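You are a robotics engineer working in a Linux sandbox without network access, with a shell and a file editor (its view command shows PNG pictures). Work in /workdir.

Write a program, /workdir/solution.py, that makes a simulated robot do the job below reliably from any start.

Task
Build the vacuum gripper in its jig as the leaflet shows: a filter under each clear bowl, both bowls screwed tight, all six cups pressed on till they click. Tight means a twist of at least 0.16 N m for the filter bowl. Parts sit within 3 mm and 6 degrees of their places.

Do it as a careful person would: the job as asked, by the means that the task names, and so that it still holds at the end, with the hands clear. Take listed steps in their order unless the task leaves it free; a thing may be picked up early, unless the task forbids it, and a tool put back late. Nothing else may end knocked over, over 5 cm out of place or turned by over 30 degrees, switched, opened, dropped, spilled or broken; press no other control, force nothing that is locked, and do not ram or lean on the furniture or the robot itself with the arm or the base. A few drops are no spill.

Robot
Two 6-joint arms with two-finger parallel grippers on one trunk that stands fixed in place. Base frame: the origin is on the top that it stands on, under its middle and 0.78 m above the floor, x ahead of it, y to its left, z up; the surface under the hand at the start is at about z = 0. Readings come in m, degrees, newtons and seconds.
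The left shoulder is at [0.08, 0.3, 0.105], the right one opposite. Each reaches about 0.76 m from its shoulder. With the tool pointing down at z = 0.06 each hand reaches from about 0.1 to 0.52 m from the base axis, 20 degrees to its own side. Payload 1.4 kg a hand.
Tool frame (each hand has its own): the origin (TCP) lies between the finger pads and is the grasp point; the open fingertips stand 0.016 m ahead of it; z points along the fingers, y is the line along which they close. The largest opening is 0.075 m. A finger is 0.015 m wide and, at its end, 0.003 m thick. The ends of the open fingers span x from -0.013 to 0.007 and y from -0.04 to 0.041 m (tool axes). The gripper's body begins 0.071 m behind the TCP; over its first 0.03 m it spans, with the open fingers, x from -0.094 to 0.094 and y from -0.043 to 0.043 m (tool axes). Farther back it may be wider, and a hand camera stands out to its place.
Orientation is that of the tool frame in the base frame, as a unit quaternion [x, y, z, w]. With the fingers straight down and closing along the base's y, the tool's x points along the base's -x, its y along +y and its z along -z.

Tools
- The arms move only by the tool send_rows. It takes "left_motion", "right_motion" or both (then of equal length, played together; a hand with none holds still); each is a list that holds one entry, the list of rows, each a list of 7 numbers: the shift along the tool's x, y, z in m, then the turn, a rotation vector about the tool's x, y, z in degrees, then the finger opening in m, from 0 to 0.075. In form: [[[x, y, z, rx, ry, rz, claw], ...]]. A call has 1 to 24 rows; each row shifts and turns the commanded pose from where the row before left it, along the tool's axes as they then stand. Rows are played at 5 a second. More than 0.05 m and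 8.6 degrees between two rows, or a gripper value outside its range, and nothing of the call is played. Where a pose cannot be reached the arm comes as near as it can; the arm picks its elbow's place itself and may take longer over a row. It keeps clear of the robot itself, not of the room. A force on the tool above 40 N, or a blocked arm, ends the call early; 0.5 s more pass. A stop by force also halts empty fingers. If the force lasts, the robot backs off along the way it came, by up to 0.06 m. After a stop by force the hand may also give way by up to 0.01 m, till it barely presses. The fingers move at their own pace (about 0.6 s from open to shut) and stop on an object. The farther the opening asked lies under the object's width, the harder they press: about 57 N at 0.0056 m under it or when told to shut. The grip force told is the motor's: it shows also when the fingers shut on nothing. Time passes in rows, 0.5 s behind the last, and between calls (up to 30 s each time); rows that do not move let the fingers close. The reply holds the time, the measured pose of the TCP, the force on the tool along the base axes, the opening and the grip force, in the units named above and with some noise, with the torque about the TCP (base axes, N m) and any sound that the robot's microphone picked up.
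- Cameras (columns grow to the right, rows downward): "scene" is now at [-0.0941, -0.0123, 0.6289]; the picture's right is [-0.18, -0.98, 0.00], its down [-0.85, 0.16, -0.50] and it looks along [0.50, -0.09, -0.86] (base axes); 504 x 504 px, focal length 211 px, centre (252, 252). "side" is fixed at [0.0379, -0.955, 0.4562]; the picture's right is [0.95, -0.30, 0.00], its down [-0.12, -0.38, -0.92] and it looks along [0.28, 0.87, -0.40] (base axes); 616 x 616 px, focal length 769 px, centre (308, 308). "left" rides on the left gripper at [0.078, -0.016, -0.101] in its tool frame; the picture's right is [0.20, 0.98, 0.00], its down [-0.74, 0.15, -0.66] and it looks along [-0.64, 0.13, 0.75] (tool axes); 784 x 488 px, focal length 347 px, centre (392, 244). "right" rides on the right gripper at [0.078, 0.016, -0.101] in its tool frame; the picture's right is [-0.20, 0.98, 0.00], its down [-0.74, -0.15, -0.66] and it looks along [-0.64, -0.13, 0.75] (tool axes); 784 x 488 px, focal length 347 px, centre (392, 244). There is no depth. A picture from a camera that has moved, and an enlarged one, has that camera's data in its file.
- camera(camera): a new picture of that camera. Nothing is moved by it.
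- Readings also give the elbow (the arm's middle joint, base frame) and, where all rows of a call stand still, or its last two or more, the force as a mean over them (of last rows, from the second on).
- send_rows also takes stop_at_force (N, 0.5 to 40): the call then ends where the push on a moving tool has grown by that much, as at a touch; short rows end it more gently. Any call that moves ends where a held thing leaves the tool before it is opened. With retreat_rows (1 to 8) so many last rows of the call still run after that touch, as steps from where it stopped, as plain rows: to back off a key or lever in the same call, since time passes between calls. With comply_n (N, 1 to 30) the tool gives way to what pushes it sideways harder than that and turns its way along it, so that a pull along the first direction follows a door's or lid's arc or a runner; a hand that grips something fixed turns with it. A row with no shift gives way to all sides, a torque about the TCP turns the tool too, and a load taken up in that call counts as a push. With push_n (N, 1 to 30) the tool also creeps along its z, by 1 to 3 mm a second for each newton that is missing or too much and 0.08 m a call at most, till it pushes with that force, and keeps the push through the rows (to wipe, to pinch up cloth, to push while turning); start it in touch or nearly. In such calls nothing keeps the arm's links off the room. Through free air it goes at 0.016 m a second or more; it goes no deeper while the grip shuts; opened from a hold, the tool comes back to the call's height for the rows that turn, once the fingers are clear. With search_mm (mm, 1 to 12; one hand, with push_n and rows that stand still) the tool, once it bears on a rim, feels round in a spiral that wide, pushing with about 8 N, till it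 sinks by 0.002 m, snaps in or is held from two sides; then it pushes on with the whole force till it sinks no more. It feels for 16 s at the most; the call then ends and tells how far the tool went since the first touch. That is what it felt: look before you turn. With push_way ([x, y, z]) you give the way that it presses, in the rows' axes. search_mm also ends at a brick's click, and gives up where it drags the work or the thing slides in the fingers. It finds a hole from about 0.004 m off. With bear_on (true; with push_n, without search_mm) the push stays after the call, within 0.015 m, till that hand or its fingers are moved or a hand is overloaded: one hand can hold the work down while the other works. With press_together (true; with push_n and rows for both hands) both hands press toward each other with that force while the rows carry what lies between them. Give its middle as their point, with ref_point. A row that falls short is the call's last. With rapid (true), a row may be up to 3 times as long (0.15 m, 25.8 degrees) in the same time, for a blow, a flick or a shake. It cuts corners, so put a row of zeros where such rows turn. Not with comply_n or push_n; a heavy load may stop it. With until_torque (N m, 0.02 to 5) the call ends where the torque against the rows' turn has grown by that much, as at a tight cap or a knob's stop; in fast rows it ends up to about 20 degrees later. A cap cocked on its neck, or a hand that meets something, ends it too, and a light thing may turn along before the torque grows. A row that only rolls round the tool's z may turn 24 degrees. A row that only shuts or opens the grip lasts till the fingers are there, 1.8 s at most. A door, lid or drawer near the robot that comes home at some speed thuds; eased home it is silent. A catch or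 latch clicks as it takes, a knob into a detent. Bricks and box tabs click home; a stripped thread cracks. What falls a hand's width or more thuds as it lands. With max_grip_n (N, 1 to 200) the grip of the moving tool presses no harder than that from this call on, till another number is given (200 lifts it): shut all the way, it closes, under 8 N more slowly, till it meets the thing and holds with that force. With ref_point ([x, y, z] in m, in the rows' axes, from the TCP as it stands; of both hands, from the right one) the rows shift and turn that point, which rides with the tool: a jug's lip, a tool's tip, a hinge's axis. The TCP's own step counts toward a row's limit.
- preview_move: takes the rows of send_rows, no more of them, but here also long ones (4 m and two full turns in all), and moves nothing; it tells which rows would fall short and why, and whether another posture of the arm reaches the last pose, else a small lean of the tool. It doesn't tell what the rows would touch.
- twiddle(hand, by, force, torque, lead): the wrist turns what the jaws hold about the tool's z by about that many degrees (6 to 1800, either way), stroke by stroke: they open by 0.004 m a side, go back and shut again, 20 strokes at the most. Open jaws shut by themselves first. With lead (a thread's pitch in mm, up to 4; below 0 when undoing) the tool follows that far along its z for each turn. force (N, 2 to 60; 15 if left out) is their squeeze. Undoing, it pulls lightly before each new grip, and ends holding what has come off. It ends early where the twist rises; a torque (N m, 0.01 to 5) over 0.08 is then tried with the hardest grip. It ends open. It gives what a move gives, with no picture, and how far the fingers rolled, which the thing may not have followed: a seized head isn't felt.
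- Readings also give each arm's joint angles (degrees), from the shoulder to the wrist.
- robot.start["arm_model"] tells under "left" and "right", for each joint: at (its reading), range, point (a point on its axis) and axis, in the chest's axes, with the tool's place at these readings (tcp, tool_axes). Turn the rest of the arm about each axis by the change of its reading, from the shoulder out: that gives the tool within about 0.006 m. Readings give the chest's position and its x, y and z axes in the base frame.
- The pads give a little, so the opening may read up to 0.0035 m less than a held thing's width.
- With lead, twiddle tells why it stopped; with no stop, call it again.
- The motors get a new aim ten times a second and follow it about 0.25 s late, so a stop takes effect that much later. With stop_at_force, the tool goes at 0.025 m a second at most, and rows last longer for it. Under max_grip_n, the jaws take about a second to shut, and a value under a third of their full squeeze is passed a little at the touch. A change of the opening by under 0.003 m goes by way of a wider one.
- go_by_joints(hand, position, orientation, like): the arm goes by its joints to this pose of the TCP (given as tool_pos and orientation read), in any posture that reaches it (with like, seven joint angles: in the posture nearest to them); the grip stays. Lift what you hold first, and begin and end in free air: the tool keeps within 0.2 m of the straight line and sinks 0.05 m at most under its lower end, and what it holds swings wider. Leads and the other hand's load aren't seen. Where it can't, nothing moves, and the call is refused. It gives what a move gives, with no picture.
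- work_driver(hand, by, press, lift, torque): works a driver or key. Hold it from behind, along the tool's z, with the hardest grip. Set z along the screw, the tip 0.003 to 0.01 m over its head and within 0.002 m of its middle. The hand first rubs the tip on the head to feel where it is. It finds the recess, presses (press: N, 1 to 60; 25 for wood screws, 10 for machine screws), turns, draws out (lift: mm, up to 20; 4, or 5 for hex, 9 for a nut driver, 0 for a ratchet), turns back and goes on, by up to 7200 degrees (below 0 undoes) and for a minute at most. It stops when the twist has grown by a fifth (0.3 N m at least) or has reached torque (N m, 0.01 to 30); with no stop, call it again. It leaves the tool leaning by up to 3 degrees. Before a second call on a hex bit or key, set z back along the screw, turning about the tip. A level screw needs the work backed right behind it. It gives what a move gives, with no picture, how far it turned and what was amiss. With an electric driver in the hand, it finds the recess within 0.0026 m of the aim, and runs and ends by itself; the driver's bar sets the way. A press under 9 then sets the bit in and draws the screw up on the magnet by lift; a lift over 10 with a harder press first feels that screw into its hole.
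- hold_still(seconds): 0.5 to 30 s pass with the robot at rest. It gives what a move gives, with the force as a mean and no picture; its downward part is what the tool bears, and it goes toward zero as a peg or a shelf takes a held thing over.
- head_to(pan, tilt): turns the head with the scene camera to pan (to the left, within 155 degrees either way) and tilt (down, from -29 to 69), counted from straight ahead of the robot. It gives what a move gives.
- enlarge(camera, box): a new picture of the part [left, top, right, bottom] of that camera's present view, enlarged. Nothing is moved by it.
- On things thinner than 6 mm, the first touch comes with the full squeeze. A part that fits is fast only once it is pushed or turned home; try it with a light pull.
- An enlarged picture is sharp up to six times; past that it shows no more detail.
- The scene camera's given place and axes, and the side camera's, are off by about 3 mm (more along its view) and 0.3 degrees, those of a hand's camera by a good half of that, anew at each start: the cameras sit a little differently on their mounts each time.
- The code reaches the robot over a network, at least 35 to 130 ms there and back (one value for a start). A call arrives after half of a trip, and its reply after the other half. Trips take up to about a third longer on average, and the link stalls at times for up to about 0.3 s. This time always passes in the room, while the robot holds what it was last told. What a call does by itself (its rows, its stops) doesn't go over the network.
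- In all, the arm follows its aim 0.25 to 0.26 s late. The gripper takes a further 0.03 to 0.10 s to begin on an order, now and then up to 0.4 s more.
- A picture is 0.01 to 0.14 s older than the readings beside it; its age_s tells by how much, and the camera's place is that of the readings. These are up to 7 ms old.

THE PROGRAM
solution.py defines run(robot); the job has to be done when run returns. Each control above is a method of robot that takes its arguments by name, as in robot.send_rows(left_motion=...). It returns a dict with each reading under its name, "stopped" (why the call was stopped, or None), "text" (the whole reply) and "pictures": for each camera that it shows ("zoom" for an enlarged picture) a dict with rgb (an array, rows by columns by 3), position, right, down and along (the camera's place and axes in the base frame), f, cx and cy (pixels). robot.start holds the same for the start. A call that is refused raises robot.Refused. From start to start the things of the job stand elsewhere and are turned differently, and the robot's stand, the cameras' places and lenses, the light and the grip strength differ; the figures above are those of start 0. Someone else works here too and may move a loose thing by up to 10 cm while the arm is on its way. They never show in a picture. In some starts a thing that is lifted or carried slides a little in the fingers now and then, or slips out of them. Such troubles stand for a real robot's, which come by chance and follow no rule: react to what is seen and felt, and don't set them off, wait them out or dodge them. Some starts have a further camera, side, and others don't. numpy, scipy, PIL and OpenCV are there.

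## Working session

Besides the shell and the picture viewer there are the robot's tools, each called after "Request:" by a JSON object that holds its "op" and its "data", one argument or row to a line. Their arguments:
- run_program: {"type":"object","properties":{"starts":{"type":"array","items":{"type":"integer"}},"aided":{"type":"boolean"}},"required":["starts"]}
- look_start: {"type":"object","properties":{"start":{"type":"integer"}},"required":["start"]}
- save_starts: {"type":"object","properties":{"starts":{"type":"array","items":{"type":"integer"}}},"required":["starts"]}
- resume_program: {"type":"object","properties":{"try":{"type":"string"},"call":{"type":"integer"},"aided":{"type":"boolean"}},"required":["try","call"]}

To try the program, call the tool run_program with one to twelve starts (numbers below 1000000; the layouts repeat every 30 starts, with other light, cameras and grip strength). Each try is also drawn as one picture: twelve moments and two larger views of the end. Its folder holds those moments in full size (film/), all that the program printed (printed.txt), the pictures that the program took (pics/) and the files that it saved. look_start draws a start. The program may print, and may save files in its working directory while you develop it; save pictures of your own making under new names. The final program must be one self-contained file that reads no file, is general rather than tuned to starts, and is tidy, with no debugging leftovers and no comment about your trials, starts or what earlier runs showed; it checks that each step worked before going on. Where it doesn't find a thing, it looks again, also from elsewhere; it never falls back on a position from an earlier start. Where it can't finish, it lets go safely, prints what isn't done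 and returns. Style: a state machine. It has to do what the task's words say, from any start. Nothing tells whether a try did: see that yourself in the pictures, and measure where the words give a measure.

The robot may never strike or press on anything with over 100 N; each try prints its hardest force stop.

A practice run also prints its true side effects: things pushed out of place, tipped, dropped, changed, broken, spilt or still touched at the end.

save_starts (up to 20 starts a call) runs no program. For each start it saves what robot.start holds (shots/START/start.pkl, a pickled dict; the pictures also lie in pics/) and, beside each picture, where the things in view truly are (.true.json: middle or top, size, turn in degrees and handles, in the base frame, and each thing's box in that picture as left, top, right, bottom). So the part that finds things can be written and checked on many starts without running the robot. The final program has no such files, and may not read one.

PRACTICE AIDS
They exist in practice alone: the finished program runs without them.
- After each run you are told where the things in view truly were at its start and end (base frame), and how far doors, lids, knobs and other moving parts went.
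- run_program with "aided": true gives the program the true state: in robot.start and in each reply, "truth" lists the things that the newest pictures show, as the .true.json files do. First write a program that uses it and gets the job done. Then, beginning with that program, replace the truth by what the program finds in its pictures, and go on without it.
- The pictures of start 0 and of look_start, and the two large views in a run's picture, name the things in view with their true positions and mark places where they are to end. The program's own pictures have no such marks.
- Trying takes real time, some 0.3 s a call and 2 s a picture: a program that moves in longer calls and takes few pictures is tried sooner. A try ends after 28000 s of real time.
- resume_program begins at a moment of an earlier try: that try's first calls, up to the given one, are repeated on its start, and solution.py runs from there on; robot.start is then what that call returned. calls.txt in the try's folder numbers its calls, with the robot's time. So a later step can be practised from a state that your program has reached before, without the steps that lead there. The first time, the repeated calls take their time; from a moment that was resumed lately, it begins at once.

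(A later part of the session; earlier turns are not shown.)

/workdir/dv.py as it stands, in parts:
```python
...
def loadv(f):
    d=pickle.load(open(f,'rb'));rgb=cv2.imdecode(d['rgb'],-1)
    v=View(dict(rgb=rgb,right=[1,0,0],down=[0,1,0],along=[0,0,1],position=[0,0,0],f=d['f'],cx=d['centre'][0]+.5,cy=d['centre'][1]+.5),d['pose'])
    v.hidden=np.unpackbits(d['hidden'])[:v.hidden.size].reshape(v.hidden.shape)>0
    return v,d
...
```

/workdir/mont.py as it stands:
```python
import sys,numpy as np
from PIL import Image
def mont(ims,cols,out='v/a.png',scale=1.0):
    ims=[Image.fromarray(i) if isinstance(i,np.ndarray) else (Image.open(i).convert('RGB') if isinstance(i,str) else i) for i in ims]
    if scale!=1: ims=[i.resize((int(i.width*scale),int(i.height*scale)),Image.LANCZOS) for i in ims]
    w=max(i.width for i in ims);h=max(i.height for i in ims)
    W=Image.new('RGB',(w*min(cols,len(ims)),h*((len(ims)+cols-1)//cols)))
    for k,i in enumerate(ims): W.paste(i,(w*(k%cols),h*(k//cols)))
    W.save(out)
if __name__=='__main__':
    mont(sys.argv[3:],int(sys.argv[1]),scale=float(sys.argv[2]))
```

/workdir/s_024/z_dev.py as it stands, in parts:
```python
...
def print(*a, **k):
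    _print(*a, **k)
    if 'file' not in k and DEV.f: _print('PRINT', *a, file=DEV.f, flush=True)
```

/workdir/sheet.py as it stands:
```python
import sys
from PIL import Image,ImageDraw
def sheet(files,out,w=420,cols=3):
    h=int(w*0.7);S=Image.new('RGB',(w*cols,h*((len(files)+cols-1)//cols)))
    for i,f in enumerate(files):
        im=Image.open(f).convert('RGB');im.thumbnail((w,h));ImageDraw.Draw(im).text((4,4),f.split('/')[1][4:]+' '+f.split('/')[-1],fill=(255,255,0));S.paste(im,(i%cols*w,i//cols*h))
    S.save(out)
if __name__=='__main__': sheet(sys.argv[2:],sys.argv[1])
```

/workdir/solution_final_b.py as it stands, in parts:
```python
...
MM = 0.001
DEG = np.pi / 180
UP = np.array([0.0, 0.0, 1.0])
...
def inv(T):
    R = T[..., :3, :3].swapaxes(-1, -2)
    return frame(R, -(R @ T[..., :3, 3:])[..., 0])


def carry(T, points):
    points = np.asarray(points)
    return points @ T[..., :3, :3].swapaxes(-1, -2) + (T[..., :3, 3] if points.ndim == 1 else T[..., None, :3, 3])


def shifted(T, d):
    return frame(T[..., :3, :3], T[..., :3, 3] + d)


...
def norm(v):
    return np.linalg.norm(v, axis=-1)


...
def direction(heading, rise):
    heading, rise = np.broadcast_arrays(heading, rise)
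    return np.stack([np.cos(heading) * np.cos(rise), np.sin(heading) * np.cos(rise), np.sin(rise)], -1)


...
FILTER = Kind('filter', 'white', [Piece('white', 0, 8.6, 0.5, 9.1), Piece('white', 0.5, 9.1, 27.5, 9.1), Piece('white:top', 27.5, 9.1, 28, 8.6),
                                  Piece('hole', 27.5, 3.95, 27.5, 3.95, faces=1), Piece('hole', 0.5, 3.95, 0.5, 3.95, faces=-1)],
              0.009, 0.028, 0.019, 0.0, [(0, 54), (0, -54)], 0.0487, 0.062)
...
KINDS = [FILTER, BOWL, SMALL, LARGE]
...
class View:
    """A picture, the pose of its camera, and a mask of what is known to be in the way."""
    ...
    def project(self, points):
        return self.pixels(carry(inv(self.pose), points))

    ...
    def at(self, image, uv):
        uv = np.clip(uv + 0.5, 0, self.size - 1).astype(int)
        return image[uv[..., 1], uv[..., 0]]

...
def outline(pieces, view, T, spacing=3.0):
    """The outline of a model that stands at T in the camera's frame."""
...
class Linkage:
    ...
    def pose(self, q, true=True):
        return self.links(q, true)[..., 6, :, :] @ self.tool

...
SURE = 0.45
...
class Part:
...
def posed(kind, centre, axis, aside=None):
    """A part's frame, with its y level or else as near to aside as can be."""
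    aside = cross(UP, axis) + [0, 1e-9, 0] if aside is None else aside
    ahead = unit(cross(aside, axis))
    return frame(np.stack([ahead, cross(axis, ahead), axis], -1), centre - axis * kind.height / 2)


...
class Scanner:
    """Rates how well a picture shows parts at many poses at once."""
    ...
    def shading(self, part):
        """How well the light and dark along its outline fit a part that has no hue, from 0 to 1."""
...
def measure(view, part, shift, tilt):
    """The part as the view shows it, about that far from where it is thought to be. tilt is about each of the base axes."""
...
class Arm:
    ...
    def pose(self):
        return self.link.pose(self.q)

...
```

Request:
{"op": "run_program", "data": {
  "starts": [174,169,150,152,156,160,162,163,166,172,176,178]
}}

```text
start 174: the program ran to its end; ended at 976 s after 612 calls; force stops 0; side effects: none; picture: runs/024_start174/film.png
truly, at the start (base frame, m): filter middle [0.374, 0.088, 0.023], turned 38.0 degrees; filter middle [0.379, -0.234, 0.023], turned 109.0 degrees; filter bowl middle [0.214, 0.039, 0.031], turned 93.0 degrees; filter bowl middle [0.431, -0.258, 0.031], turned -135.0 degrees; large bellows cup middle [0.375, 0.275, 0.026], turned -90.0 degrees; small bellows cup middle [0.295, 0.195, 0.026], turned -90.0 degrees; large bellows cup middle [0.375, 0.195, 0.026], turned -90.0 degrees; large bellows cup middle [0.295, 0.275, 0.026], turned -90.0 degrees; small bellows cup middle [0.311, -0.408, 0.026], turned -41.0 degrees; large bellows cup middle [0.319, -0.259, 0.026], turned -95.0 degrees; gripper leaflet middle [0.55, 0.135, 0.133], turned -90.0 degrees; letter m middle [0.561, -0.138, 0.03], turned -98.0 degrees; letter r middle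 [0.641, -0.354, 0.072], turned -101.0 degrees; gripper manifold middle [0.324, -0.07, 0.046], turned -90.0 degrees; gripper kit board middle [0.315, -0.07, 0.016], turned -90.0 degrees; capital letter s middle [0.692, -0.368, 0.072], turned -105.0 degrees
truly, at the end (base frame, m): filter middle [0.315, -0.016, 0.063], turned 53.0 degrees; filter middle [0.314, -0.124, 0.063], turned -161.0 degrees; filter bowl middle [0.315, -0.016, 0.061], turned 75.0 degrees; filter bowl middle [0.315, -0.124, 0.061], turned -105.0 degrees; large bellows cup middle [0.279, 0.038, 0.09], turned -120.0 degrees; small bellows cup middle [0.351, -0.07, 0.09], turned -104.0 degrees; large bellows cup middle [0.35, -0.178, 0.09], turned -90.0 degrees; large bellows cup middle [0.351, 0.038, 0.09], turned -135.0 degrees; small bellows cup middle [0.279, -0.07, 0.09], turned 20.0 degrees; large bellows cup middle [0.278, -0.178, 0.09], turned -69.0 degrees
A filter is on.
A filter is on.
A bowl is on.
The bowl stops at a twist of 0.69 N m.
A bowl is on.
The bowl stops at a twist of 0.72 N m.
A small cup is on and has clicked.
A small cup is on and has clicked.
fetch: the large cup is not where it was seen
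A large cup is on and has clicked.
A large cup is on and has clicked.
A large cup is on and has clicked.
A large cup is on and has clicked.
The gripper is built.

start 169: the program ran to its end; ended at 886 s after 584 calls; force stops 0; side effects: none; picture: runs/024_start169/film.png
truly, at the start (base frame, m): filter middle [0.426, -0.068, 0.023], turned 90.0 degrees; filter middle [0.397, -0.384, 0.023], turned -82.0 degrees; filter bowl middle [0.229, 0.111, 0.031], turned -126.0 degrees; filter bowl middle [0.479, -0.284, 0.022], turned 158.0 degrees; large bellows cup middle [0.375, 0.175, 0.026], turned -90.0 degrees; small bellows cup middle [0.322, 0.126, 0.026], turned 38.0 degrees; large bellows cup middle [0.375, 0.095, 0.026], turned -90.0 degrees; large bellows cup middle [0.295, 0.175, 0.026], turned -90.0 degrees; small bellows cup middle [0.466, -0.443, 0.011], turned 87.0 degrees; large bellows cup middle [0.389, -0.492, 0.026], turned 25.0 degrees; gripper manifold middle [0.324, -0.17, 0.046], turned -90.0 degrees; gripper kit board middle [0.315, -0.17, 0.016], turned -90.0 degrees; letter m middle [0.561, -0.238, 0.03], turned -98.0 degrees; letter r middle [0.641, -0.454, 0.072], turned -101.0 degrees; gripper leaflet middle [0.55, 0.035, 0.133], turned -90.0 degrees; letter a middle [0.64, -0.514, 0.072], turned -11.0 degrees
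truly, at the end (base frame, m): filter middle [0.315, -0.224, 0.063], turned 106.0 degrees; filter middle [0.314, -0.116, 0.063], turned -46.0 degrees; filter bowl middle [0.315, -0.224, 0.061], turned -171.0 degrees; filter bowl middle [0.315, -0.116, 0.061], turned -135.0 degrees; large bellows cup middle [0.35, -0.278, 0.09], turned -104.0 degrees; small bellows cup middle [0.279, -0.17, 0.09], turned -37.0 degrees; large bellows cup middle [0.278, -0.278, 0.09], turned -150.0 degrees; large bellows cup middle [0.351, -0.062, 0.09], turned -149.0 degrees; small bellows cup middle [0.351, -0.17, 0.09], turned 95.0 degrees; large bellows cup middle [0.279, -0.062, 0.09], turned 85.0 degrees
fetch: the filter is not where it was seen
A filter is on.
A filter is on.
A bowl is on.
The bowl stops at a twist of 0.32 N m.
A bowl is on.
The bowl stops at a twist of 0.50 N m.
A small cup is on and has clicked.
press: the small cup did not click
A small cup is on and has clicked.
A large cup is on and has clicked.
A large cup is on and has clicked.
A large cup is on and has clicked.
A large cup is on and has clicked.
The gripper is built.

start 150: the program ran to its end; ended at 866 s after 539 calls; force stops 0; side effects: none; picture: runs/024_start150/film.png
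truly, at the start (base frame, m): filter middle [0.395, 0.058, 0.023], turned -29.0 degrees; filter middle [0.39, -0.496, 0.023], turned 119.0 degrees; filter bowl middle [0.289, 0.048, 0.031], turned 50.0 degrees; filter bowl middle [0.379, -0.441, 0.031], turned 47.0 degrees; large bellows cup middle [0.375, 0.225, 0.026], turned -90.0 degrees; small bellows cup middle [0.24, 0.152, 0.026], turned 124.0 degrees; large bellows cup middle [0.375, 0.145, 0.026], turned -90.0 degrees; large bellows cup middle [0.296, 0.145, 0.026], turned 81.0 degrees; small bellows cup middle [0.258, -0.286, 0.026], turned -168.0 degrees; large bellows cup middle [0.435, -0.362, 0.026], turned 119.0 degrees; gripper manifold middle [0.324, -0.12, 0.046], turned -90.0 degrees; letter m middle [0.561, -0.188, 0.03], turned -98.0 degrees; gripper kit board middle [0.315, -0.12, 0.016], turned -90.0 degrees; gripper leaflet middle [0.55, 0.085, 0.133], turned -90.0 degrees; letter r middle [0.641, -0.404, 0.072], turned -101.0 degrees; letter a middle [0.64, -0.464, 0.072], turned -11.0 degrees
truly, at the end (base frame, m): filter middle [0.315, -0.066, 0.063], turned -58.0 degrees; filter middle [0.314, -0.174, 0.063], turned -165.0 degrees; filter bowl middle [0.314, -0.066, 0.061], turned -9.0 degrees; filter bowl middle [0.314, -0.174, 0.061], turned 107.0 degrees; large bellows cup middle [0.278, -0.012, 0.09], turned -137.0 degrees; small bellows cup middle [0.278, -0.12, 0.09], turned 80.0 degrees; large bellows cup middle [0.35, -0.228, 0.09], turned -89.0 degrees; large bellows cup middle [0.35, -0.012, 0.09], turned 66.0 degrees; small bellows cup middle [0.35, -0.12, 0.09], turned -108.0 degrees; large bellows cup middle [0.278, -0.228, 0.09], turned 149.0 degrees
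A filter is on.
A filter is on.
A bowl is on.
The bowl stops at a twist of 0.32 N m.
A bowl is on.
The bowl stops at a twist of 0.39 N m.
A small cup is on and has clicked.
fetch: the small cup is not where it was seen
A small cup is on and has clicked.
A large cup is on and has clicked.
A large cup is on and has clicked.
A large cup is on and has clicked.
A large cup is on and has clicked.
The gripper is built.

start 152: the program ran to its end; ended at 791 s after 517 calls; force stops 0; side effects: none; picture: runs/024_start152/film.png
truly, at the start (base frame, m): filter middle [0.373, 0.028, 0.023], turned -137.0 degrees; filter middle [0.193, -0.382, 0.023], turned -56.0 degrees; filter bowl middle [0.177, -0.034, 0.031], turned -95.0 degrees; filter bowl middle [0.363, -0.383, 0.031], turned -109.0 degrees; large bellows cup middle [0.325, 0.275, 0.026], turned -90.0 degrees; small bellows cup middle [0.256, 0.226, 0.026], turned 93.0 degrees; large bellows cup middle [0.325, 0.195, 0.026], turned -90.0 degrees; large bellows cup middle [0.206, 0.222, 0.026], turned 75.0 degrees; small bellows cup middle [0.268, -0.305, 0.026], turned 103.0 degrees; large bellows cup middle [0.349, -0.44, 0.026], turned -118.0 degrees; gripper leaflet middle [0.5, 0.135, 0.133], turned -90.0 degrees; letter r middle [0.591, -0.354, 0.072], turned -101.0 degrees; letter m middle [0.511, -0.138, 0.03], turned -98.0 degrees; letter a middle [0.59, -0.414, 0.072], turned -11.0 degrees; capital letter s middle [0.642, -0.368, 0.072], turned -105.0 degrees; letter box middle [0.616, -0.433, 0.047], turned -102.0 degrees
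truly, at the end (base frame, m): filter middle [0.264, -0.017, 0.063], turned -137.0 degrees; filter middle [0.264, -0.125, 0.063], turned 52.0 degrees; filter bowl middle [0.264, -0.016, 0.061], turned -64.0 degrees; filter bowl middle [0.264, -0.124, 0.061], turned -48.0 degrees; large bellows cup middle [0.3, 0.038, 0.09], turned -134.0 degrees; small bellows cup middle [0.3, -0.07, 0.09], turned 18.0 degrees; large bellows cup middle [0.228, 0.038, 0.09], turned -121.0 degrees; large bellows cup middle [0.3, -0.178, 0.09], turned 45.0 degrees; small bellows cup middle [0.228, -0.07, 0.09], turned 133.0 degrees; large bellows cup middle [0.228, -0.178, 0.09], turned -58.0 degrees
A filter is on.
A filter is on.
A bowl is on.
The bowl stops at a twist of 0.58 N m.
A bowl is on.
The bowl stops at a twist of 0.42 N m.
A small cup is on and has clicked.
A small cup is on and has clicked.
A large cup is on and has clicked.
A large cup is on and has clicked.
A large cup is on and has clicked.
A large cup is on and has clicked.
The gripper is built.

start 156: the program ran to its end; ended at 779 s after 514 calls; force stops 0; side effects: none; picture: runs/024_start156/film.png
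truly, at the start (base frame, m): filter middle [0.27, 0.039, 0.023], turned 171.0 degrees; filter middle [0.361, -0.435, 0.023], turned -61.0 degrees; filter bowl middle [0.367, 0.089, 0.031], turned -124.0 degrees; filter bowl middle [0.294, -0.473, 0.031], turned -124.0 degrees; large bellows cup middle [0.325, 0.225, 0.026], turned -90.0 degrees; small bellows cup middle [0.254, 0.167, 0.026], turned 90.0 degrees; large bellows cup middle [0.325, 0.145, 0.026], turned -90.0 degrees; large bellows cup middle [0.197, 0.157, 0.026], turned 124.0 degrees; small bellows cup middle [0.201, -0.378, 0.026], turned -16.0 degrees; large bellows cup middle [0.394, -0.224, 0.026], turned 137.0 degrees; gripper leaflet middle [0.501, 0.085, 0.133], turned -91.0 degrees; letter a middle [0.59, -0.464, 0.072], turned -11.0 degrees; letter r middle [0.591, -0.404, 0.072], turned -101.0 degrees; letter w middle [0.609, -0.534, 0.072], turned -101.0 degrees; gripper manifold middle [0.274, -0.12, 0.046], turned -90.0 degrees; letter box middle [0.616, -0.483, 0.047], turned -102.0 degrees
truly, at the end (base frame, m): filter middle [0.264, -0.066, 0.063], turned 107.0 degrees; filter middle [0.265, -0.174, 0.063], turned 13.0 degrees; filter bowl middle [0.264, -0.066, 0.061], turned -137.0 degrees; filter bowl middle [0.264, -0.174, 0.061], turned -50.0 degrees; large bellows cup middle [0.3, -0.012, 0.09], turned -121.0 degrees; small bellows cup middle [0.3, -0.12, 0.09], turned 76.0 degrees; large bellows cup middle [0.228, -0.228, 0.09], turned -134.0 degrees; large bellows cup middle [0.228, -0.012, 0.09], turned 111.0 degrees; small bellows cup middle [0.228, -0.12, 0.09], turned 14.0 degrees; large bellows cup middle [0.3, -0.228, 0.09], turned 153.0 degrees
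A filter is on.
A filter is on.
A bowl is on.
The bowl stops at a twist of 0.39 N m.
A bowl is on.
The bowl stops at a twist of 0.43 N m.
A small cup is on and has clicked.
A small cup is on and has clicked.
A large cup is on and has clicked.
A large cup is on and has clicked.
A large cup is on and has clicked.
A large cup is on and has clicked.
The gripper is built.

start 160: the program ran to its end; ended at 788 s after 501 calls; force stops 0; side effects: none; picture: runs/024_start160/film.png
truly, at the start (base frame, m): filter middle [0.315, 0.02, 0.023], turned -90.0 degrees; filter middle [0.323, -0.357, 0.023], turned 0.0 degrees; filter bowl middle [0.171, -0.21, 0.031], turned 157.0 degrees; filter bowl middle [0.394, -0.359, 0.031], turned 12.0 degrees; large bellows cup middle [0.325, 0.175, 0.026], turned -90.0 degrees; small bellows cup middle [0.221, 0.113, 0.026], turned 175.0 degrees; large bellows cup middle [0.325, 0.095, 0.026], turned -90.0 degrees; large bellows cup middle [0.27, 0.153, 0.026], turned 89.0 degrees; small bellows cup middle [0.392, -0.257, 0.026], turned 164.0 degrees; large bellows cup middle [0.393, -0.423, 0.026], turned 51.0 degrees; letter m middle [0.511, -0.238, 0.03], turned -98.0 degrees; gripper manifold middle [0.274, -0.17, 0.046], turned -90.0 degrees; gripper kit board middle [0.265, -0.17, 0.016], turned -90.0 degrees; letter r middle [0.591, -0.454, 0.072], turned -101.0 degrees; gripper leaflet middle [0.501, 0.035, 0.133], turned -90.0 degrees; letter a middle [0.59, -0.514, 0.072], turned -11.0 degrees
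truly, at the end (base frame, m): filter middle [0.266, -0.223, 0.063], turned -105.0 degrees; filter middle [0.265, -0.115, 0.063], turned 30.0 degrees; filter bowl middle [0.265, -0.223, 0.061], turned 173.0 degrees; filter bowl middle [0.265, -0.115, 0.061], turned 43.0 degrees; large bellows cup middle [0.301, -0.061, 0.09], turned -165.0 degrees; small bellows cup middle [0.229, -0.169, 0.09], turned 130.0 degrees; large bellows cup middle [0.229, -0.061, 0.09], turned -119.0 degrees; large bellows cup middle [0.301, -0.277, 0.09], turned 57.0 degrees; small bellows cup middle [0.301, -0.169, 0.09], turned -180.0 degrees; large bellows cup middle [0.229, -0.277, 0.09], turned 96.0 degrees
A filter is on.
A filter is on.
A bowl is on.
The bowl stops at a twist of 0.51 N m.
A bowl is on.
The bowl stops at a twist of 0.49 N m.
A small cup is on and has clicked.
A small cup is on and has clicked.
A large cup is on and has clicked.
A large cup is on and has clicked.
A large cup is on and has clicked.
A large cup is on and has clicked.
The gripper is built.

start 162: the program ran to its end; ended at 735 s after 487 calls; force stops 0; side effects: none; picture: runs/024_start162/film.png
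truly, at the start (base frame, m): filter middle [0.376, 0.008, 0.023], turned 10.0 degrees; filter middle [0.292, -0.426, 0.023], turned -22.0 degrees; filter bowl middle [0.206, -0.083, 0.031], turned -96.0 degrees; filter bowl middle [0.41, -0.455, 0.031], turned 25.0 degrees; large bellows cup middle [0.375, 0.175, 0.026], turned -90.0 degrees; small bellows cup middle [0.244, 0.148, 0.026], turned 60.0 degrees; large bellows cup middle [0.375, 0.095, 0.026], turned -90.0 degrees; large bellows cup middle [0.301, 0.134, 0.026], turned -119.0 degrees; small bellows cup middle [0.365, -0.341, 0.026], turned -21.0 degrees; large bellows cup middle [0.247, -0.499, 0.026], turned 163.0 degrees; gripper manifold middle [0.324, -0.17, 0.046], turned -90.0 degrees; gripper kit board middle [0.315, -0.17, 0.016], turned -90.0 degrees; letter m middle [0.561, -0.238, 0.03], turned -98.0 degrees; letter r middle [0.641, -0.454, 0.072], turned -101.0 degrees; gripper leaflet middle [0.55, 0.035, 0.133], turned -90.0 degrees; letter a middle [0.64, -0.514, 0.072], turned -11.0 degrees
truly, at the end (base frame, m): filter middle [0.314, -0.116, 0.063], turned -20.0 degrees; filter middle [0.314, -0.223, 0.063], turned 39.0 degrees; filter bowl middle [0.315, -0.224, 0.061], turned -156.0 degrees; filter bowl middle [0.315, -0.116, 0.061], turned 85.0 degrees; large bellows cup middle [0.351, -0.062, 0.09], turned -164.0 degrees; small bellows cup middle [0.279, -0.17, 0.09], turned 16.0 degrees; large bellows cup middle [0.35, -0.278, 0.09], turned -120.0 degrees; large bellows cup middle [0.279, -0.062, 0.09], turned -148.0 degrees; small bellows cup middle [0.351, -0.17, 0.09], turned 69.0 degrees; large bellows cup middle [0.278, -0.278, 0.09], turned -137.0 degrees
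A filter is on.
A filter is on.
A bowl is on.
The bowl stops at a twist of 0.34 N m.
A bowl is on.
The bowl stops at a twist of 0.48 N m.
A small cup is on and has clicked.
A small cup is on and has clicked.
A large cup is on and has clicked.
A large cup is on and has clicked.
A large cup is on and has clicked.
A large cup is on and has clicked.
The gripper is built.

start 163: the program ran to its end; ended at 956 s after 582 calls; force stops 0; side effects: none; picture: runs/024_start163/film.png
truly, at the start (base frame, m): filter middle [0.352, 0.094, 0.023], turned -175.0 degrees; filter middle [0.471, -0.281, 0.014], turned 116.0 degrees; filter bowl middle [0.202, -0.006, 0.031], turned 83.0 degrees; filter bowl middle [0.426, -0.129, 0.031], turned 113.0 degrees; large bellows cup middle [0.375, 0.275, 0.026], turned -90.0 degrees; small bellows cup middle [0.295, 0.195, 0.026], turned -90.0 degrees; large bellows cup middle [0.375, 0.195, 0.026], turned -90.0 degrees; large bellows cup middle [0.253, 0.246, 0.026], turned -64.0 degrees; small bellows cup middle [0.303, -0.442, 0.026], turned 77.0 degrees; large bellows cup middle [0.383, -0.251, 0.026], turned -23.0 degrees; gripper leaflet middle [0.55, 0.135, 0.133], turned -90.0 degrees; letter m middle [0.561, -0.138, 0.03], turned -98.0 degrees; gripper manifold middle [0.324, -0.07, 0.046], turned -90.0 degrees; letter r middle [0.641, -0.354, 0.072], turned -101.0 degrees; gripper kit board middle [0.315, -0.07, 0.016], turned -90.0 degrees; letter a middle [0.64, -0.414, 0.072], turned -11.0 degrees
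truly, at the end (base frame, m): filter middle [0.315, -0.017, 0.063], turned 139.0 degrees; filter middle [0.314, -0.124, 0.063], turned 145.0 degrees; filter bowl middle [0.314, -0.124, 0.061], turned 69.0 degrees; filter bowl middle [0.314, -0.016, 0.061], turned 114.0 degrees; large bellows cup middle [0.278, 0.038, 0.09], turned -120.0 degrees; small bellows cup middle [0.35, -0.07, 0.09], turned -104.0 degrees; large bellows cup middle [0.35, 0.038, 0.09], turned -120.0 degrees; large bellows cup middle [0.35, -0.178, 0.09], turned -95.0 degrees; small bellows cup middle [0.278, -0.07, 0.09], turned 138.0 degrees; large bellows cup middle [0.278, -0.178, 0.09], turned -7.0 degrees
A filter is on.
A filter is on.
A bowl is on.
The bowl stops at a twist of 0.45 N m.
A bowl is on.
The bowl stops at a twist of 0.39 N m.
A small cup is on and has clicked.
A small cup is on and has clicked.
A large cup is on and has clicked.
A large cup is on and has clicked.
A large cup is on and has clicked.
A large cup is on and has clicked.
The gripper is built.

start 166: the program ran to its end; ended at 746 s after 488 calls; force stops 0; side effects: none; picture: runs/024_start166/film.png
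truly, at the start (base frame, m): filter middle [0.418, -0.151, 0.023], turned 15.0 degrees; filter middle [0.443, -0.433, 0.023], turned -110.0 degrees; filter bowl middle [0.208, 0.083, 0.031], turned 167.0 degrees; filter bowl middle [0.302, -0.556, 0.031], turned 81.0 degrees; large bellows cup middle [0.375, 0.125, 0.026], turned -90.0 degrees; small bellows cup middle [0.262, 0.031, 0.026], turned -58.0 degrees; large bellows cup middle [0.375, 0.045, 0.026], turned -90.0 degrees; large bellows cup middle [0.304, 0.139, 0.026], turned 6.0 degrees; small bellows cup middle [0.298, -0.607, 0.026], turned 108.0 degrees; large bellows cup middle [0.443, -0.295, 0.026], turned -168.0 degrees; gripper manifold middle [0.324, -0.22, 0.046], turned -90.0 degrees; gripper kit board middle [0.315, -0.22, 0.016], turned -90.0 degrees; letter m middle [0.561, -0.288, 0.03], turned -98.0 degrees; gripper leaflet middle [0.55, -0.015, 0.133], turned -90.0 degrees; letter r middle [0.641, -0.504, 0.072], turned -101.0 degrees; letter a middle [0.64, -0.564, 0.072], turned -11.0 degrees
truly, at the end (base frame, m): filter middle [0.314, -0.166, 0.063], turned 15.0 degrees; filter middle [0.314, -0.274, 0.063], turned -96.0 degrees; filter bowl middle [0.314, -0.274, 0.061], turned 121.0 degrees; filter bowl middle [0.314, -0.166, 0.061], turned 171.0 degrees; large bellows cup middle [0.35, -0.112, 0.09], turned -165.0 degrees; small bellows cup middle [0.278, -0.22, 0.09], turned -74.0 degrees; large bellows cup middle [0.278, -0.328, 0.09], turned -120.0 degrees; large bellows cup middle [0.35, -0.328, 0.09], turned -39.0 degrees; small bellows cup middle [0.35, -0.22, 0.09], turned 168.0 degrees; large bellows cup middle [0.278, -0.112, 0.09], turned -138.0 degrees
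A filter is on.
A filter is on.
A bowl is on.
The bowl stops at a twist of 0.32 N m.
A bowl is on.
The bowl stops at a twist of 0.44 N m.
A small cup is on and has clicked.
A small cup is on and has clicked.
A large cup is on and has clicked.
A large cup is on and has clicked.
A large cup is on and has clicked.
A large cup is on and has clicked.
The gripper is built.

start 172: the program ran to its end; ended at 781 s after 506 calls; force stops 0; side effects: none; picture: runs/024_start172/film.png
truly, at the start (base frame, m): filter middle [0.363, -0.075, 0.023], turned -74.0 degrees; filter middle [0.307, -0.485, 0.023], turned 115.0 degrees; filter bowl middle [0.165, -0.18, 0.031], turned -50.0 degrees; filter bowl middle [0.337, -0.558, 0.031], turned 61.0 degrees; large bellows cup middle [0.325, 0.175, 0.026], turned -90.0 degrees; small bellows cup middle [0.193, 0.141, 0.026], turned -25.0 degrees; large bellows cup middle [0.325, 0.095, 0.026], turned -90.0 degrees; large bellows cup middle [0.241, 0.084, 0.026], turned -109.0 degrees; small bellows cup middle [0.366, -0.471, 0.026], turned 162.0 degrees; large bellows cup middle [0.441, -0.42, 0.017], turned 34.0 degrees; gripper leaflet middle [0.5, 0.035, 0.133], turned -90.0 degrees; gripper manifold middle [0.274, -0.17, 0.046], turned -90.0 degrees; gripper kit board middle [0.265, -0.17, 0.016], turned -90.0 degrees; letter a middle [0.59, -0.514, 0.072], turned -11.0 degrees; letter r middle [0.591, -0.454, 0.072], turned -101.0 degrees; letter w middle [0.609, -0.584, 0.072], turned -101.0 degrees
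truly, at the end (base frame, m): filter middle [0.264, -0.224, 0.063], turned -74.0 degrees; filter middle [0.264, -0.116, 0.063], turned 159.0 degrees; filter bowl middle [0.264, -0.116, 0.061], turned -50.0 degrees; filter bowl middle [0.265, -0.224, 0.061], turned 137.0 degrees; large bellows cup middle [0.229, -0.278, 0.09], turned -163.0 degrees; small bellows cup middle [0.229, -0.17, 0.09], turned -84.0 degrees; large bellows cup middle [0.3, -0.062, 0.09], turned -164.0 degrees; large bellows cup middle [0.228, -0.062, 0.09], turned -138.0 degrees; small bellows cup middle [0.301, -0.17, 0.09], turned -153.0 degrees; large bellows cup middle [0.301, -0.278, 0.09], turned 94.0 degrees
fetch: the filter is not where it was seen
A filter is on.
A filter is on.
A bowl is on.
The bowl stops at a twist of 0.54 N m.
A bowl is on.
The bowl stops at a twist of 0.56 N m.
A small cup is on and has clicked.
A small cup is on and has clicked.
A large cup is on and has clicked.
A large cup is on and has clicked.
A large cup is on and has clicked.
A large cup is on and has clicked.
The gripper is built.

start 176: the program ran to its end; ended at 788 s after 508 calls; force stops 0; side effects: none; picture: runs/024_start176/film.png
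truly, at the start (base frame, m): filter middle [0.232, -0.009, 0.023], turned -167.0 degrees; filter middle [0.377, -0.495, 0.023], turned 139.0 degrees; filter bowl middle [0.163, -0.102, 0.031], turned 72.0 degrees; filter bowl middle [0.254, -0.524, 0.031], turned 155.0 degrees; large bellows cup middle [0.325, 0.175, 0.026], turned -90.0 degrees; small bellows cup middle [0.255, 0.124, 0.026], turned -112.0 degrees; large bellows cup middle [0.325, 0.095, 0.026], turned -90.0 degrees; large bellows cup middle [0.245, 0.175, 0.026], turned -90.0 degrees; small bellows cup middle [0.287, -0.334, 0.026], turned -109.0 degrees; large bellows cup middle [0.214, -0.354, 0.026], turned -71.0 degrees; letter m middle [0.511, -0.238, 0.03], turned -98.0 degrees; gripper manifold middle [0.274, -0.17, 0.046], turned -90.0 degrees; gripper kit board middle [0.265, -0.17, 0.016], turned -90.0 degrees; letter r middle [0.591, -0.454, 0.072], turned -101.0 degrees; gripper leaflet middle [0.5, 0.035, 0.133], turned -90.0 degrees; letter a middle [0.59, -0.514, 0.072], turned -11.0 degrees
truly, at the end (base frame, m): filter middle [0.264, -0.224, 0.063], turned 164.0 degrees; filter middle [0.264, -0.116, 0.063], turned -131.0 degrees; filter bowl middle [0.264, -0.224, 0.061], turned 58.0 degrees; filter bowl middle [0.264, -0.116, 0.061], turned -144.0 degrees; large bellows cup middle [0.228, -0.278, 0.09], turned -165.0 degrees; small bellows cup middle [0.228, -0.17, 0.09], turned -172.0 degrees; large bellows cup middle [0.228, -0.062, 0.09], turned -104.0 degrees; large bellows cup middle [0.3, -0.062, 0.09], turned -180.0 degrees; small bellows cup middle [0.3, -0.17, 0.09], turned -4.0 degrees; large bellows cup middle [0.3, -0.278, 0.09], turned 18.0 degrees
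A filter is on.
fetch: the filter is not where it was seen
A filter is on.
A bowl is on.
The bowl stops at a twist of 0.39 N m.
A bowl is on.
The bowl stops at a twist of 0.40 N m.
A small cup is on and has clicked.
A small cup is on and has clicked.
A large cup is on and has clicked.
A large cup is on and has clicked.
A large cup is on and has clicked.
A large cup is on and has clicked.
The gripper is built.

start 178: the program ran to its end; ended at 848 s after 518 calls; force stops 0; side effects: none; picture: runs/024_start178/film.png
truly, at the start (base frame, m): filter middle [0.266, 0.095, 0.023], turned -59.0 degrees; filter middle [0.311, -0.242, 0.023], turned -128.0 degrees; filter bowl middle [0.239, 0.275, 0.031], turned 147.0 degrees; filter bowl middle [0.42, -0.338, 0.031], turned -121.0 degrees; large bellows cup middle [0.375, 0.275, 0.026], turned -90.0 degrees; small bellows cup middle [0.243, 0.222, 0.026], turned 176.0 degrees; large bellows cup middle [0.375, 0.195, 0.026], turned -90.0 degrees; large bellows cup middle [0.295, 0.275, 0.026], turned -90.0 degrees; small bellows cup middle [0.317, -0.372, 0.026], turned -33.0 degrees; large bellows cup middle [0.398, -0.447, 0.026], turned -173.0 degrees; gripper leaflet middle [0.55, 0.135, 0.133], turned -90.0 degrees; letter m middle [0.561, -0.138, 0.03], turned -98.0 degrees; letter r middle [0.641, -0.354, 0.072], turned -101.0 degrees; gripper manifold middle [0.324, -0.07, 0.046], turned -90.0 degrees; gripper kit board middle [0.315, -0.07, 0.016], turned -90.0 degrees; letter a middle [0.64, -0.414, 0.072], turned -11.0 degrees
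truly, at the end (base frame, m): filter middle [0.314, -0.016, 0.063], turned -118.0 degrees; filter middle [0.314, -0.123, 0.063], turned -70.0 degrees; filter bowl middle [0.314, -0.016, 0.061], turned 87.0 degrees; filter bowl middle [0.314, -0.124, 0.061], turned -75.0 degrees; large bellows cup middle [0.278, 0.038, 0.09], turned -121.0 degrees; small bellows cup middle [0.35, -0.07, 0.09], turned 146.0 degrees; large bellows cup middle [0.35, 0.038, 0.09], turned -120.0 degrees; large bellows cup middle [0.35, -0.178, 0.09], turned -121.0 degrees; small bellows cup middle [0.278, -0.07, 0.09], turned 26.0 degrees; large bellows cup middle [0.278, -0.178, 0.09], turned -128.0 degrees
A filter is on.
A filter is on.
A bowl is on.
The bowl stops at a twist of 0.32 N m.
A bowl is on.
The bowl stops at a twist of 0.37 N m.
A small cup is on and has clicked.
A small cup is on and has clicked.
A large cup is on and has clicked.
A large cup is on and has clicked.
A large cup is on and has clicked.
A large cup is on and has clicked.
The gripper is built.
```

```bash
cd /workdir && md5sum solution.py runs/024_start169/solution.py && python - <<'E'
import glob,json,re
from PIL import Image,ImageDraw
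from sheet import sheet
S=(174,169,150,152,156,160,162,163,166,172,176,178)
sheet([sorted(glob.glob(f'runs/024_start{s}/pics/*.png'))[-1] for s in S],'v/a.png',w=400,cols=4)
def listing(s):
    L=[l.split() for l in open(f'runs/024_start{s}/calls.txt')]
    P=[l for l in L if l[3] in('camera','enlarge')]
    F=[f for f in sorted(glob.glob(f'runs/024_start{s}/pics/*.png')) if '/000_' not in f]
    head=[json.load(open(f[:-3]+'json'))['position'][2]>0.5 for f in F]
    return P,F,head
out=[]
for s in (174,169,150,172,176):
    P,F,head=listing(s)
    for i in range(8,len(F)-1):
        if head[i] and not head[i-1]: print(s,'survey after',F[i-1][-12:],'call',P[i-1][0],'t',P[i-1][1]);out.append(F[i-1])
sheet(out,'v/b.png')
P,F,head=listing(169);print(' '.join(f"{f.split('/')[-1][:-4]}@{p[0]}" for f,p in zip(F,P)))
E
```

```text
d0168a47e424a4b29414545ac8dcac31  solution.py
d0168a47e424a4b29414545ac8dcac31  runs/024_start169/solution.py
174 survey after 528_zoom.png call 478 t 770.0
169 survey after 065_zoom.png call 51 t 96.0
150 survey after 417_zoom.png call 372 t 603.2
172 survey after 069_zoom.png call 54 t 107.0
176 survey after 098_zoom.png call 80 t 132.2
012_scene@10 013_zoom@11 014_zoom@12 015_zoom@13 016_zoom@14 017_zoom@15 018_zoom@16 026_left@21 029_left@24 033_left@27 037_left@30 049_right@39 053_right@42 057_right@45 061_right@48 065_zoom@51 075_zoom@59 076_zoom@60 077_zoom@61 078_zoom@62 085_zoom@67 095_zoom@75 096_right@76 115_zoom@93 119_zoom@96 128_zoom@104 129_right@105 151_zoom@125 155_zoom@128 166_zoom@138 167_right@139 184_zoom@155 188_right@158 189_zoom@159 261_right@224 262_zoom@225 265_zoom@228 274_zoom@236 275_right@237 294_zoom@256 298_right@259 299_zoom@260 379_right@335 380_zoom@336 383_zoom@339 392_zoom@347 393_right@348 405_zoom@360 408_zoom@363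 417_zoom@371 431_zoom@385 445_zoom@398 446_right@399 469_zoom@421 472_zoom@424 489_zoom@441 498_zoom@449 499_right@450 513_zoom@464 516_zoom@467 526_zoom@476 527_right@477 541_zoom@491 544_zoom@494 555_zoom@504 556_right@505 572_zoom@521 575_zoom@524 587_zoom@535 588_right@536 602_zoom@550 605_zoom@553 615_zoom@562 616_right@563 632_zoom@579 637_zoom@584
```

View /workdir/v/a.png

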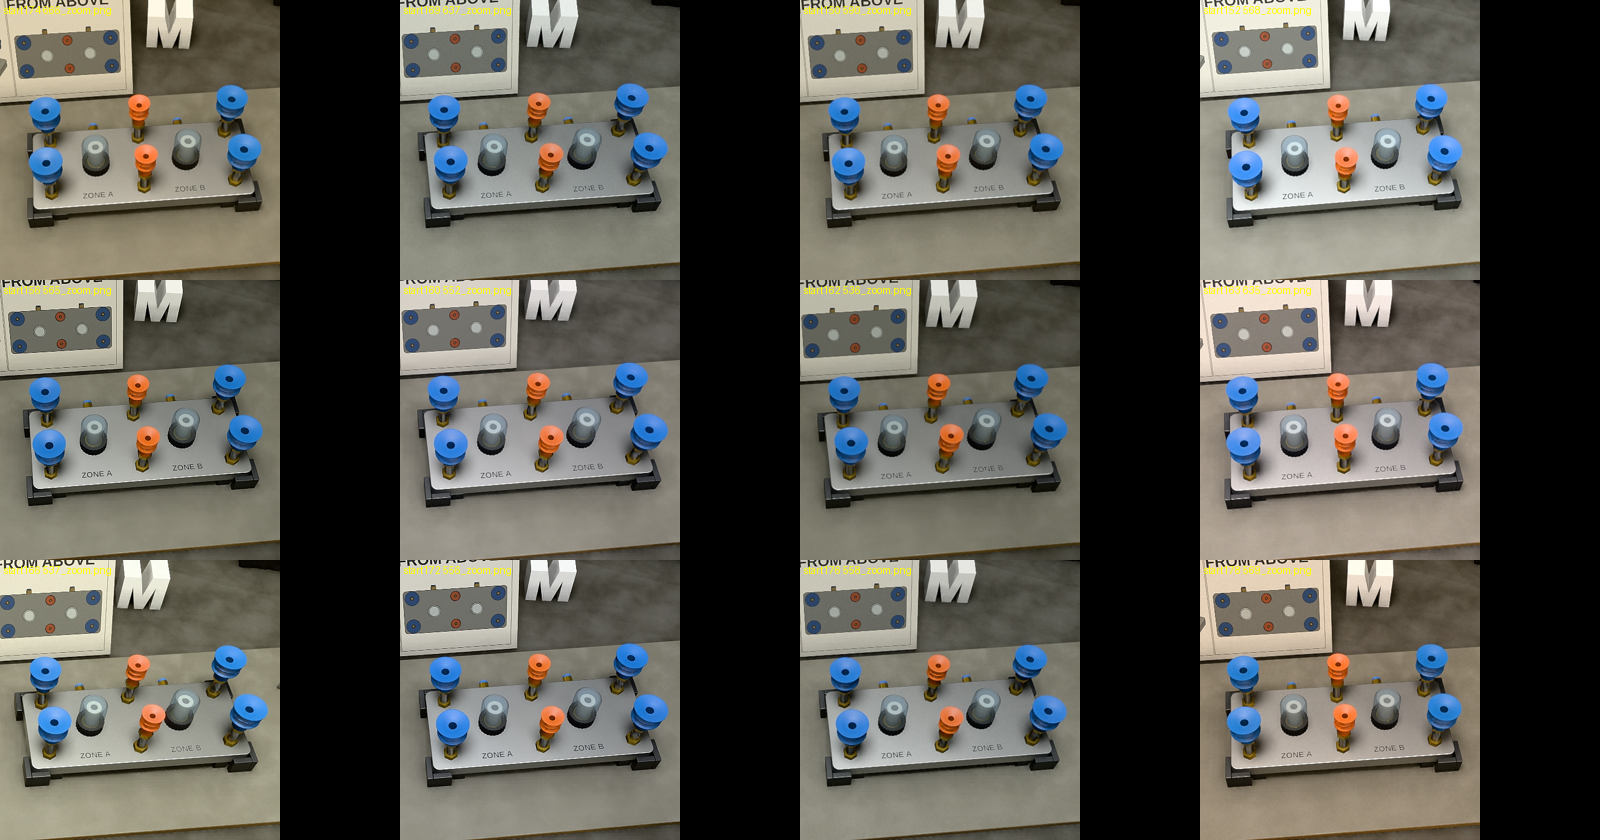

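View /workdir/v/b.png

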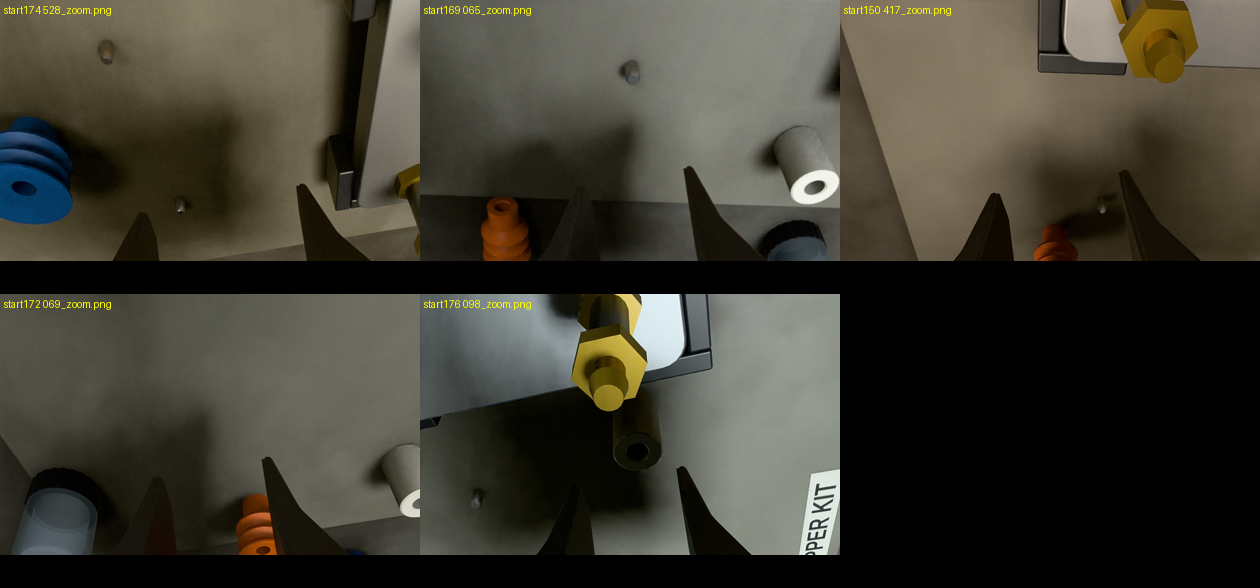

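```bash
cd /workdir && cat > ghost176.py <<'E'
exec(open('/workdir/dv.py').read())
rng=np.random.default_rng(1)
f='runs/024_start176/pics/098_zoom'
j=json.load(open(f+'.json'));v=View(dict(j,rgb=np.asarray(Image.open(f+'.png').convert('RGB'))));R=[]
for t in range(10):
    ray=v.pose[:3,:3]@np.r_[(np.array([403,245])+rng.normal(size=2)*8-v.centre)/v.f,1];c=v.pose[:3,3]+ray*(0.023-v.pose[2,3])/ray[2]
    m=measure(v,Part(FILTER,posed(FILTER,c,UP)),0.008,np.array([2,2,8])*DEG);R.append((m.score,Scanner(v).shading(m),*v.project(carry(m.pose,0.028*UP))))
print(np.array(R))
E
OMP_NUM_THREADS=1 python ghost176.py; p=runs/024_start169/pics; python sheet.py v/a.png $p/431_zoom.png $p/445_zoom.png $p/446_right.png $p/469_zoom.png $p/472_zoom.png $p/489_zoom.png $p/498_zoom.png $p/499_right.png $p/513_zoom.png; sed -n 398,422p runs/024_start169/calls.txt | tr '\n' ';'
```

```text
[[  0.58   0.   405.32 296.58]
 [  0.58   0.   405.3  296.6 ]
 [  0.58   0.   405.31 296.62]
 [  0.58   0.   405.32 296.61]
 [  0.58   0.   405.31 296.58]
 [  0.58   0.   405.31 296.58]
 [  0.58   0.   405.32 296.57]
 [  0.58   0.   405.31 296.61]
 [  0.58   0.   405.31 296.6 ]
 [  0.58   0.   405.32 296.57]]
398 637.8 s enlarge;399 638.7 s camera;400 639.9 s send_rows;401 640.9 s send_rows;402 641.9 s send_rows;403 642.8 s send_rows;404 643.8 s send_rows;405 644.7 s send_rows;406 645.7 s send_rows;407 646.6 s send_rows;408 647.6 s send_rows;409 648.5 s send_rows;410 649.5 s send_rows;411 650.5 s send_rows;412 651.4 s send_rows;413 652.3 s send_rows;414 653.3 s send_rows;415 654.3 s send_rows;416 655.2 s send_rows;417 656.2 s send_rows;418 657.1 s send_rows;419 658.5 s send_rows;420 660.2 s send_rows;421 660.3 s enlarge;422 662.4 s go_by_joints;
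```

View /workdir/v/a.png

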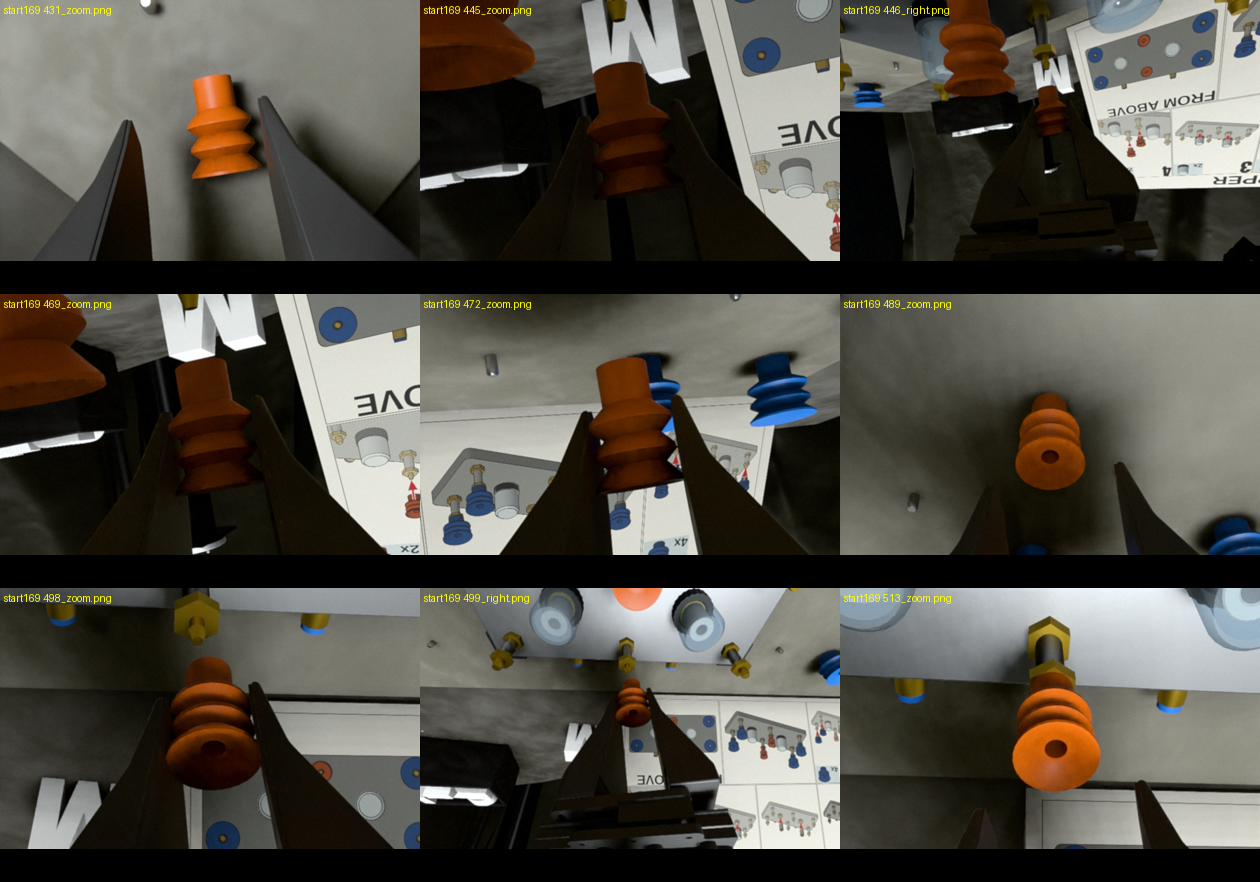

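```bash
cd /workdir && cat > shade_test.py <<'E'
exec(open('/workdir/dv.py').read())
import re
def variants(v,m):
    sc=Scanner(v);a=sc.shading(m)
    line=outline(m.kind.pieces,v,inv(v.pose)@m.pose,2.0)
    if not len(line.uv): return a,a,0
    step=line.normals*v.f*0.0016/norm(m.centre-v.pose[:3,3])
    level=min(np.median(v.at(sc.grey,line.uv+step)),0)
    sc.grey=sc.grey-level
    return a,sc.shading(m),level
def saved(a):
    f,shift,dim=a;v,d=loadv(f);k=KINDS[d['kind']];p=Part(k,shifted(d['prior'],shift))
    if dim<1:
        uv=v.project(Part(k,d['found']).centre);Y,X=np.mgrid[:v.size[1],:v.size[0]]
        g=1-(1-dim)*np.clip((170-np.hypot(X-uv[0],Y-uv[1]))/50,0,1);v.rgb=(v.rgb*g[...,None]).astype(np.float32)
    m=measure(v,p,0.008,np.array([2,2,8])*DEG)
    return (f,d['kind'],dim,norm(m.centre-Part(k,d['found']).centre)/MM,m.score,*variants(v,m))
def raw(a):
    f,uv,t=a;v=View(dict(json.load(open(f+'.json')),rgb=np.asarray(Image.open(f+'.png').convert('RGB'))));rng=np.random.default_rng(t)
    ray=v.pose[:3,:3]@np.r_[(uv[:2]+rng.normal(size=2)*uv[2]-v.centre)/v.f,1];c=v.pose[:3,3]+ray*(0.023-v.pose[2,3])/ray[2]
    m=measure(v,Part(FILTER,posed(FILTER,c,UP)),0.008,np.array([2,2,8])*DEG);return (m.score,*variants(v,m))
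if __name__=='__main__':
    A,B=pickle.load(open('ghost.pkl','rb'));F=[a[0] for a in A if a[1]<2 and a[2][0]>0.6];rng=np.random.default_rng(0)
    from multiprocessing import Pool
    cv2.setNumThreads(1)
    with Pool(2) as P:
        for name,f,uv,n in (('144 false','runs/022_start144/pics/111_zoom',[392,244,25],30),('144 false','runs/022_start144/pics/115_zoom',[392,244,25],30),('176 true','runs/024_start176/pics/098_zoom',[403,245,8],4)):
            R=np.array(P.map(raw,[(f,np.array(uv,float),t) for t in range(n)]));ok=R[:,0]>=SURE
            print(name,'over SURE',ok.sum(),'old pass',(ok&(R[:,1]>=.3)).sum(),'new pass',(ok&(R[:,2]>=.3)).sum(),'new shading',R[ok,2][:14],'level',R[ok,3][:2])
        for name,jobs in (('true',[(f,np.zeros(3),1) for f in F]),('dimmed',[(f,np.zeros(3),0.3) for f in F]),('off',[(f,direction(rng.uniform(0,7),0.0)*rng.uniform(.03,.05),1) for f in F*2])):
            R=np.array([r[1:] for r in P.map(saved,jobs)]);right=R[:,2]<4;ok=R[:,3]>=SURE
            for k in (0,1):
                for lab,s in (('right',right),('wrong',~right)):
                    s=s&(R[:,0]==k);print(name,KINDS[k].name,lab,s.sum(),'over SURE',(s&ok).sum(),'old pass',(s&ok&(R[:,4]>=.3)).sum(),'new pass',(s&ok&(R[:,5]>=.3)).sum())
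E
OMP_NUM_THREADS=1 OPENBLAS_NUM_THREADS=1 timeout 570 python shade_test.py
```

```text
144 false over SURE 9 old pass 0 new pass 1 new shading [0.   0.   0.16 0.37 0.   0.   0.11 0.   0.19] level [-0.69 -0.61]
144 false over SURE 2 old pass 0 new pass 0 new shading [0. 0.] level [-0.57 -0.48]
176 true over SURE 4 old pass 0 new pass 0 new shading [0. 0. 0. 0.] level [-0.8 -0.8]
true filter right 48 over SURE 48 old pass 48 new pass 48
true filter wrong 1 over SURE 1 old pass 1 new pass 1
true bowl right 48 over SURE 48 old pass 48 new pass 26
true bowl wrong 0 over SURE 0 old pass 0 new pass 0
dimmed filter right 48 over SURE 48 old pass 38 new pass 48
dimmed filter wrong 1 over SURE 1 old pass 0 new pass 1
dimmed bowl right 48 over SURE 48 old pass 48 new pass 4
dimmed bowl wrong 0 over SURE 0 old pass 0 new pass 0
off filter right 10 over SURE 10 old pass 10 new pass 10
off filter wrong 88 over SURE 4 old pass 0 new pass 1
off bowl right 6 over SURE 6 old pass 6 new pass 5
off bowl wrong 90 over SURE 15 old pass 11 new pass 8
```

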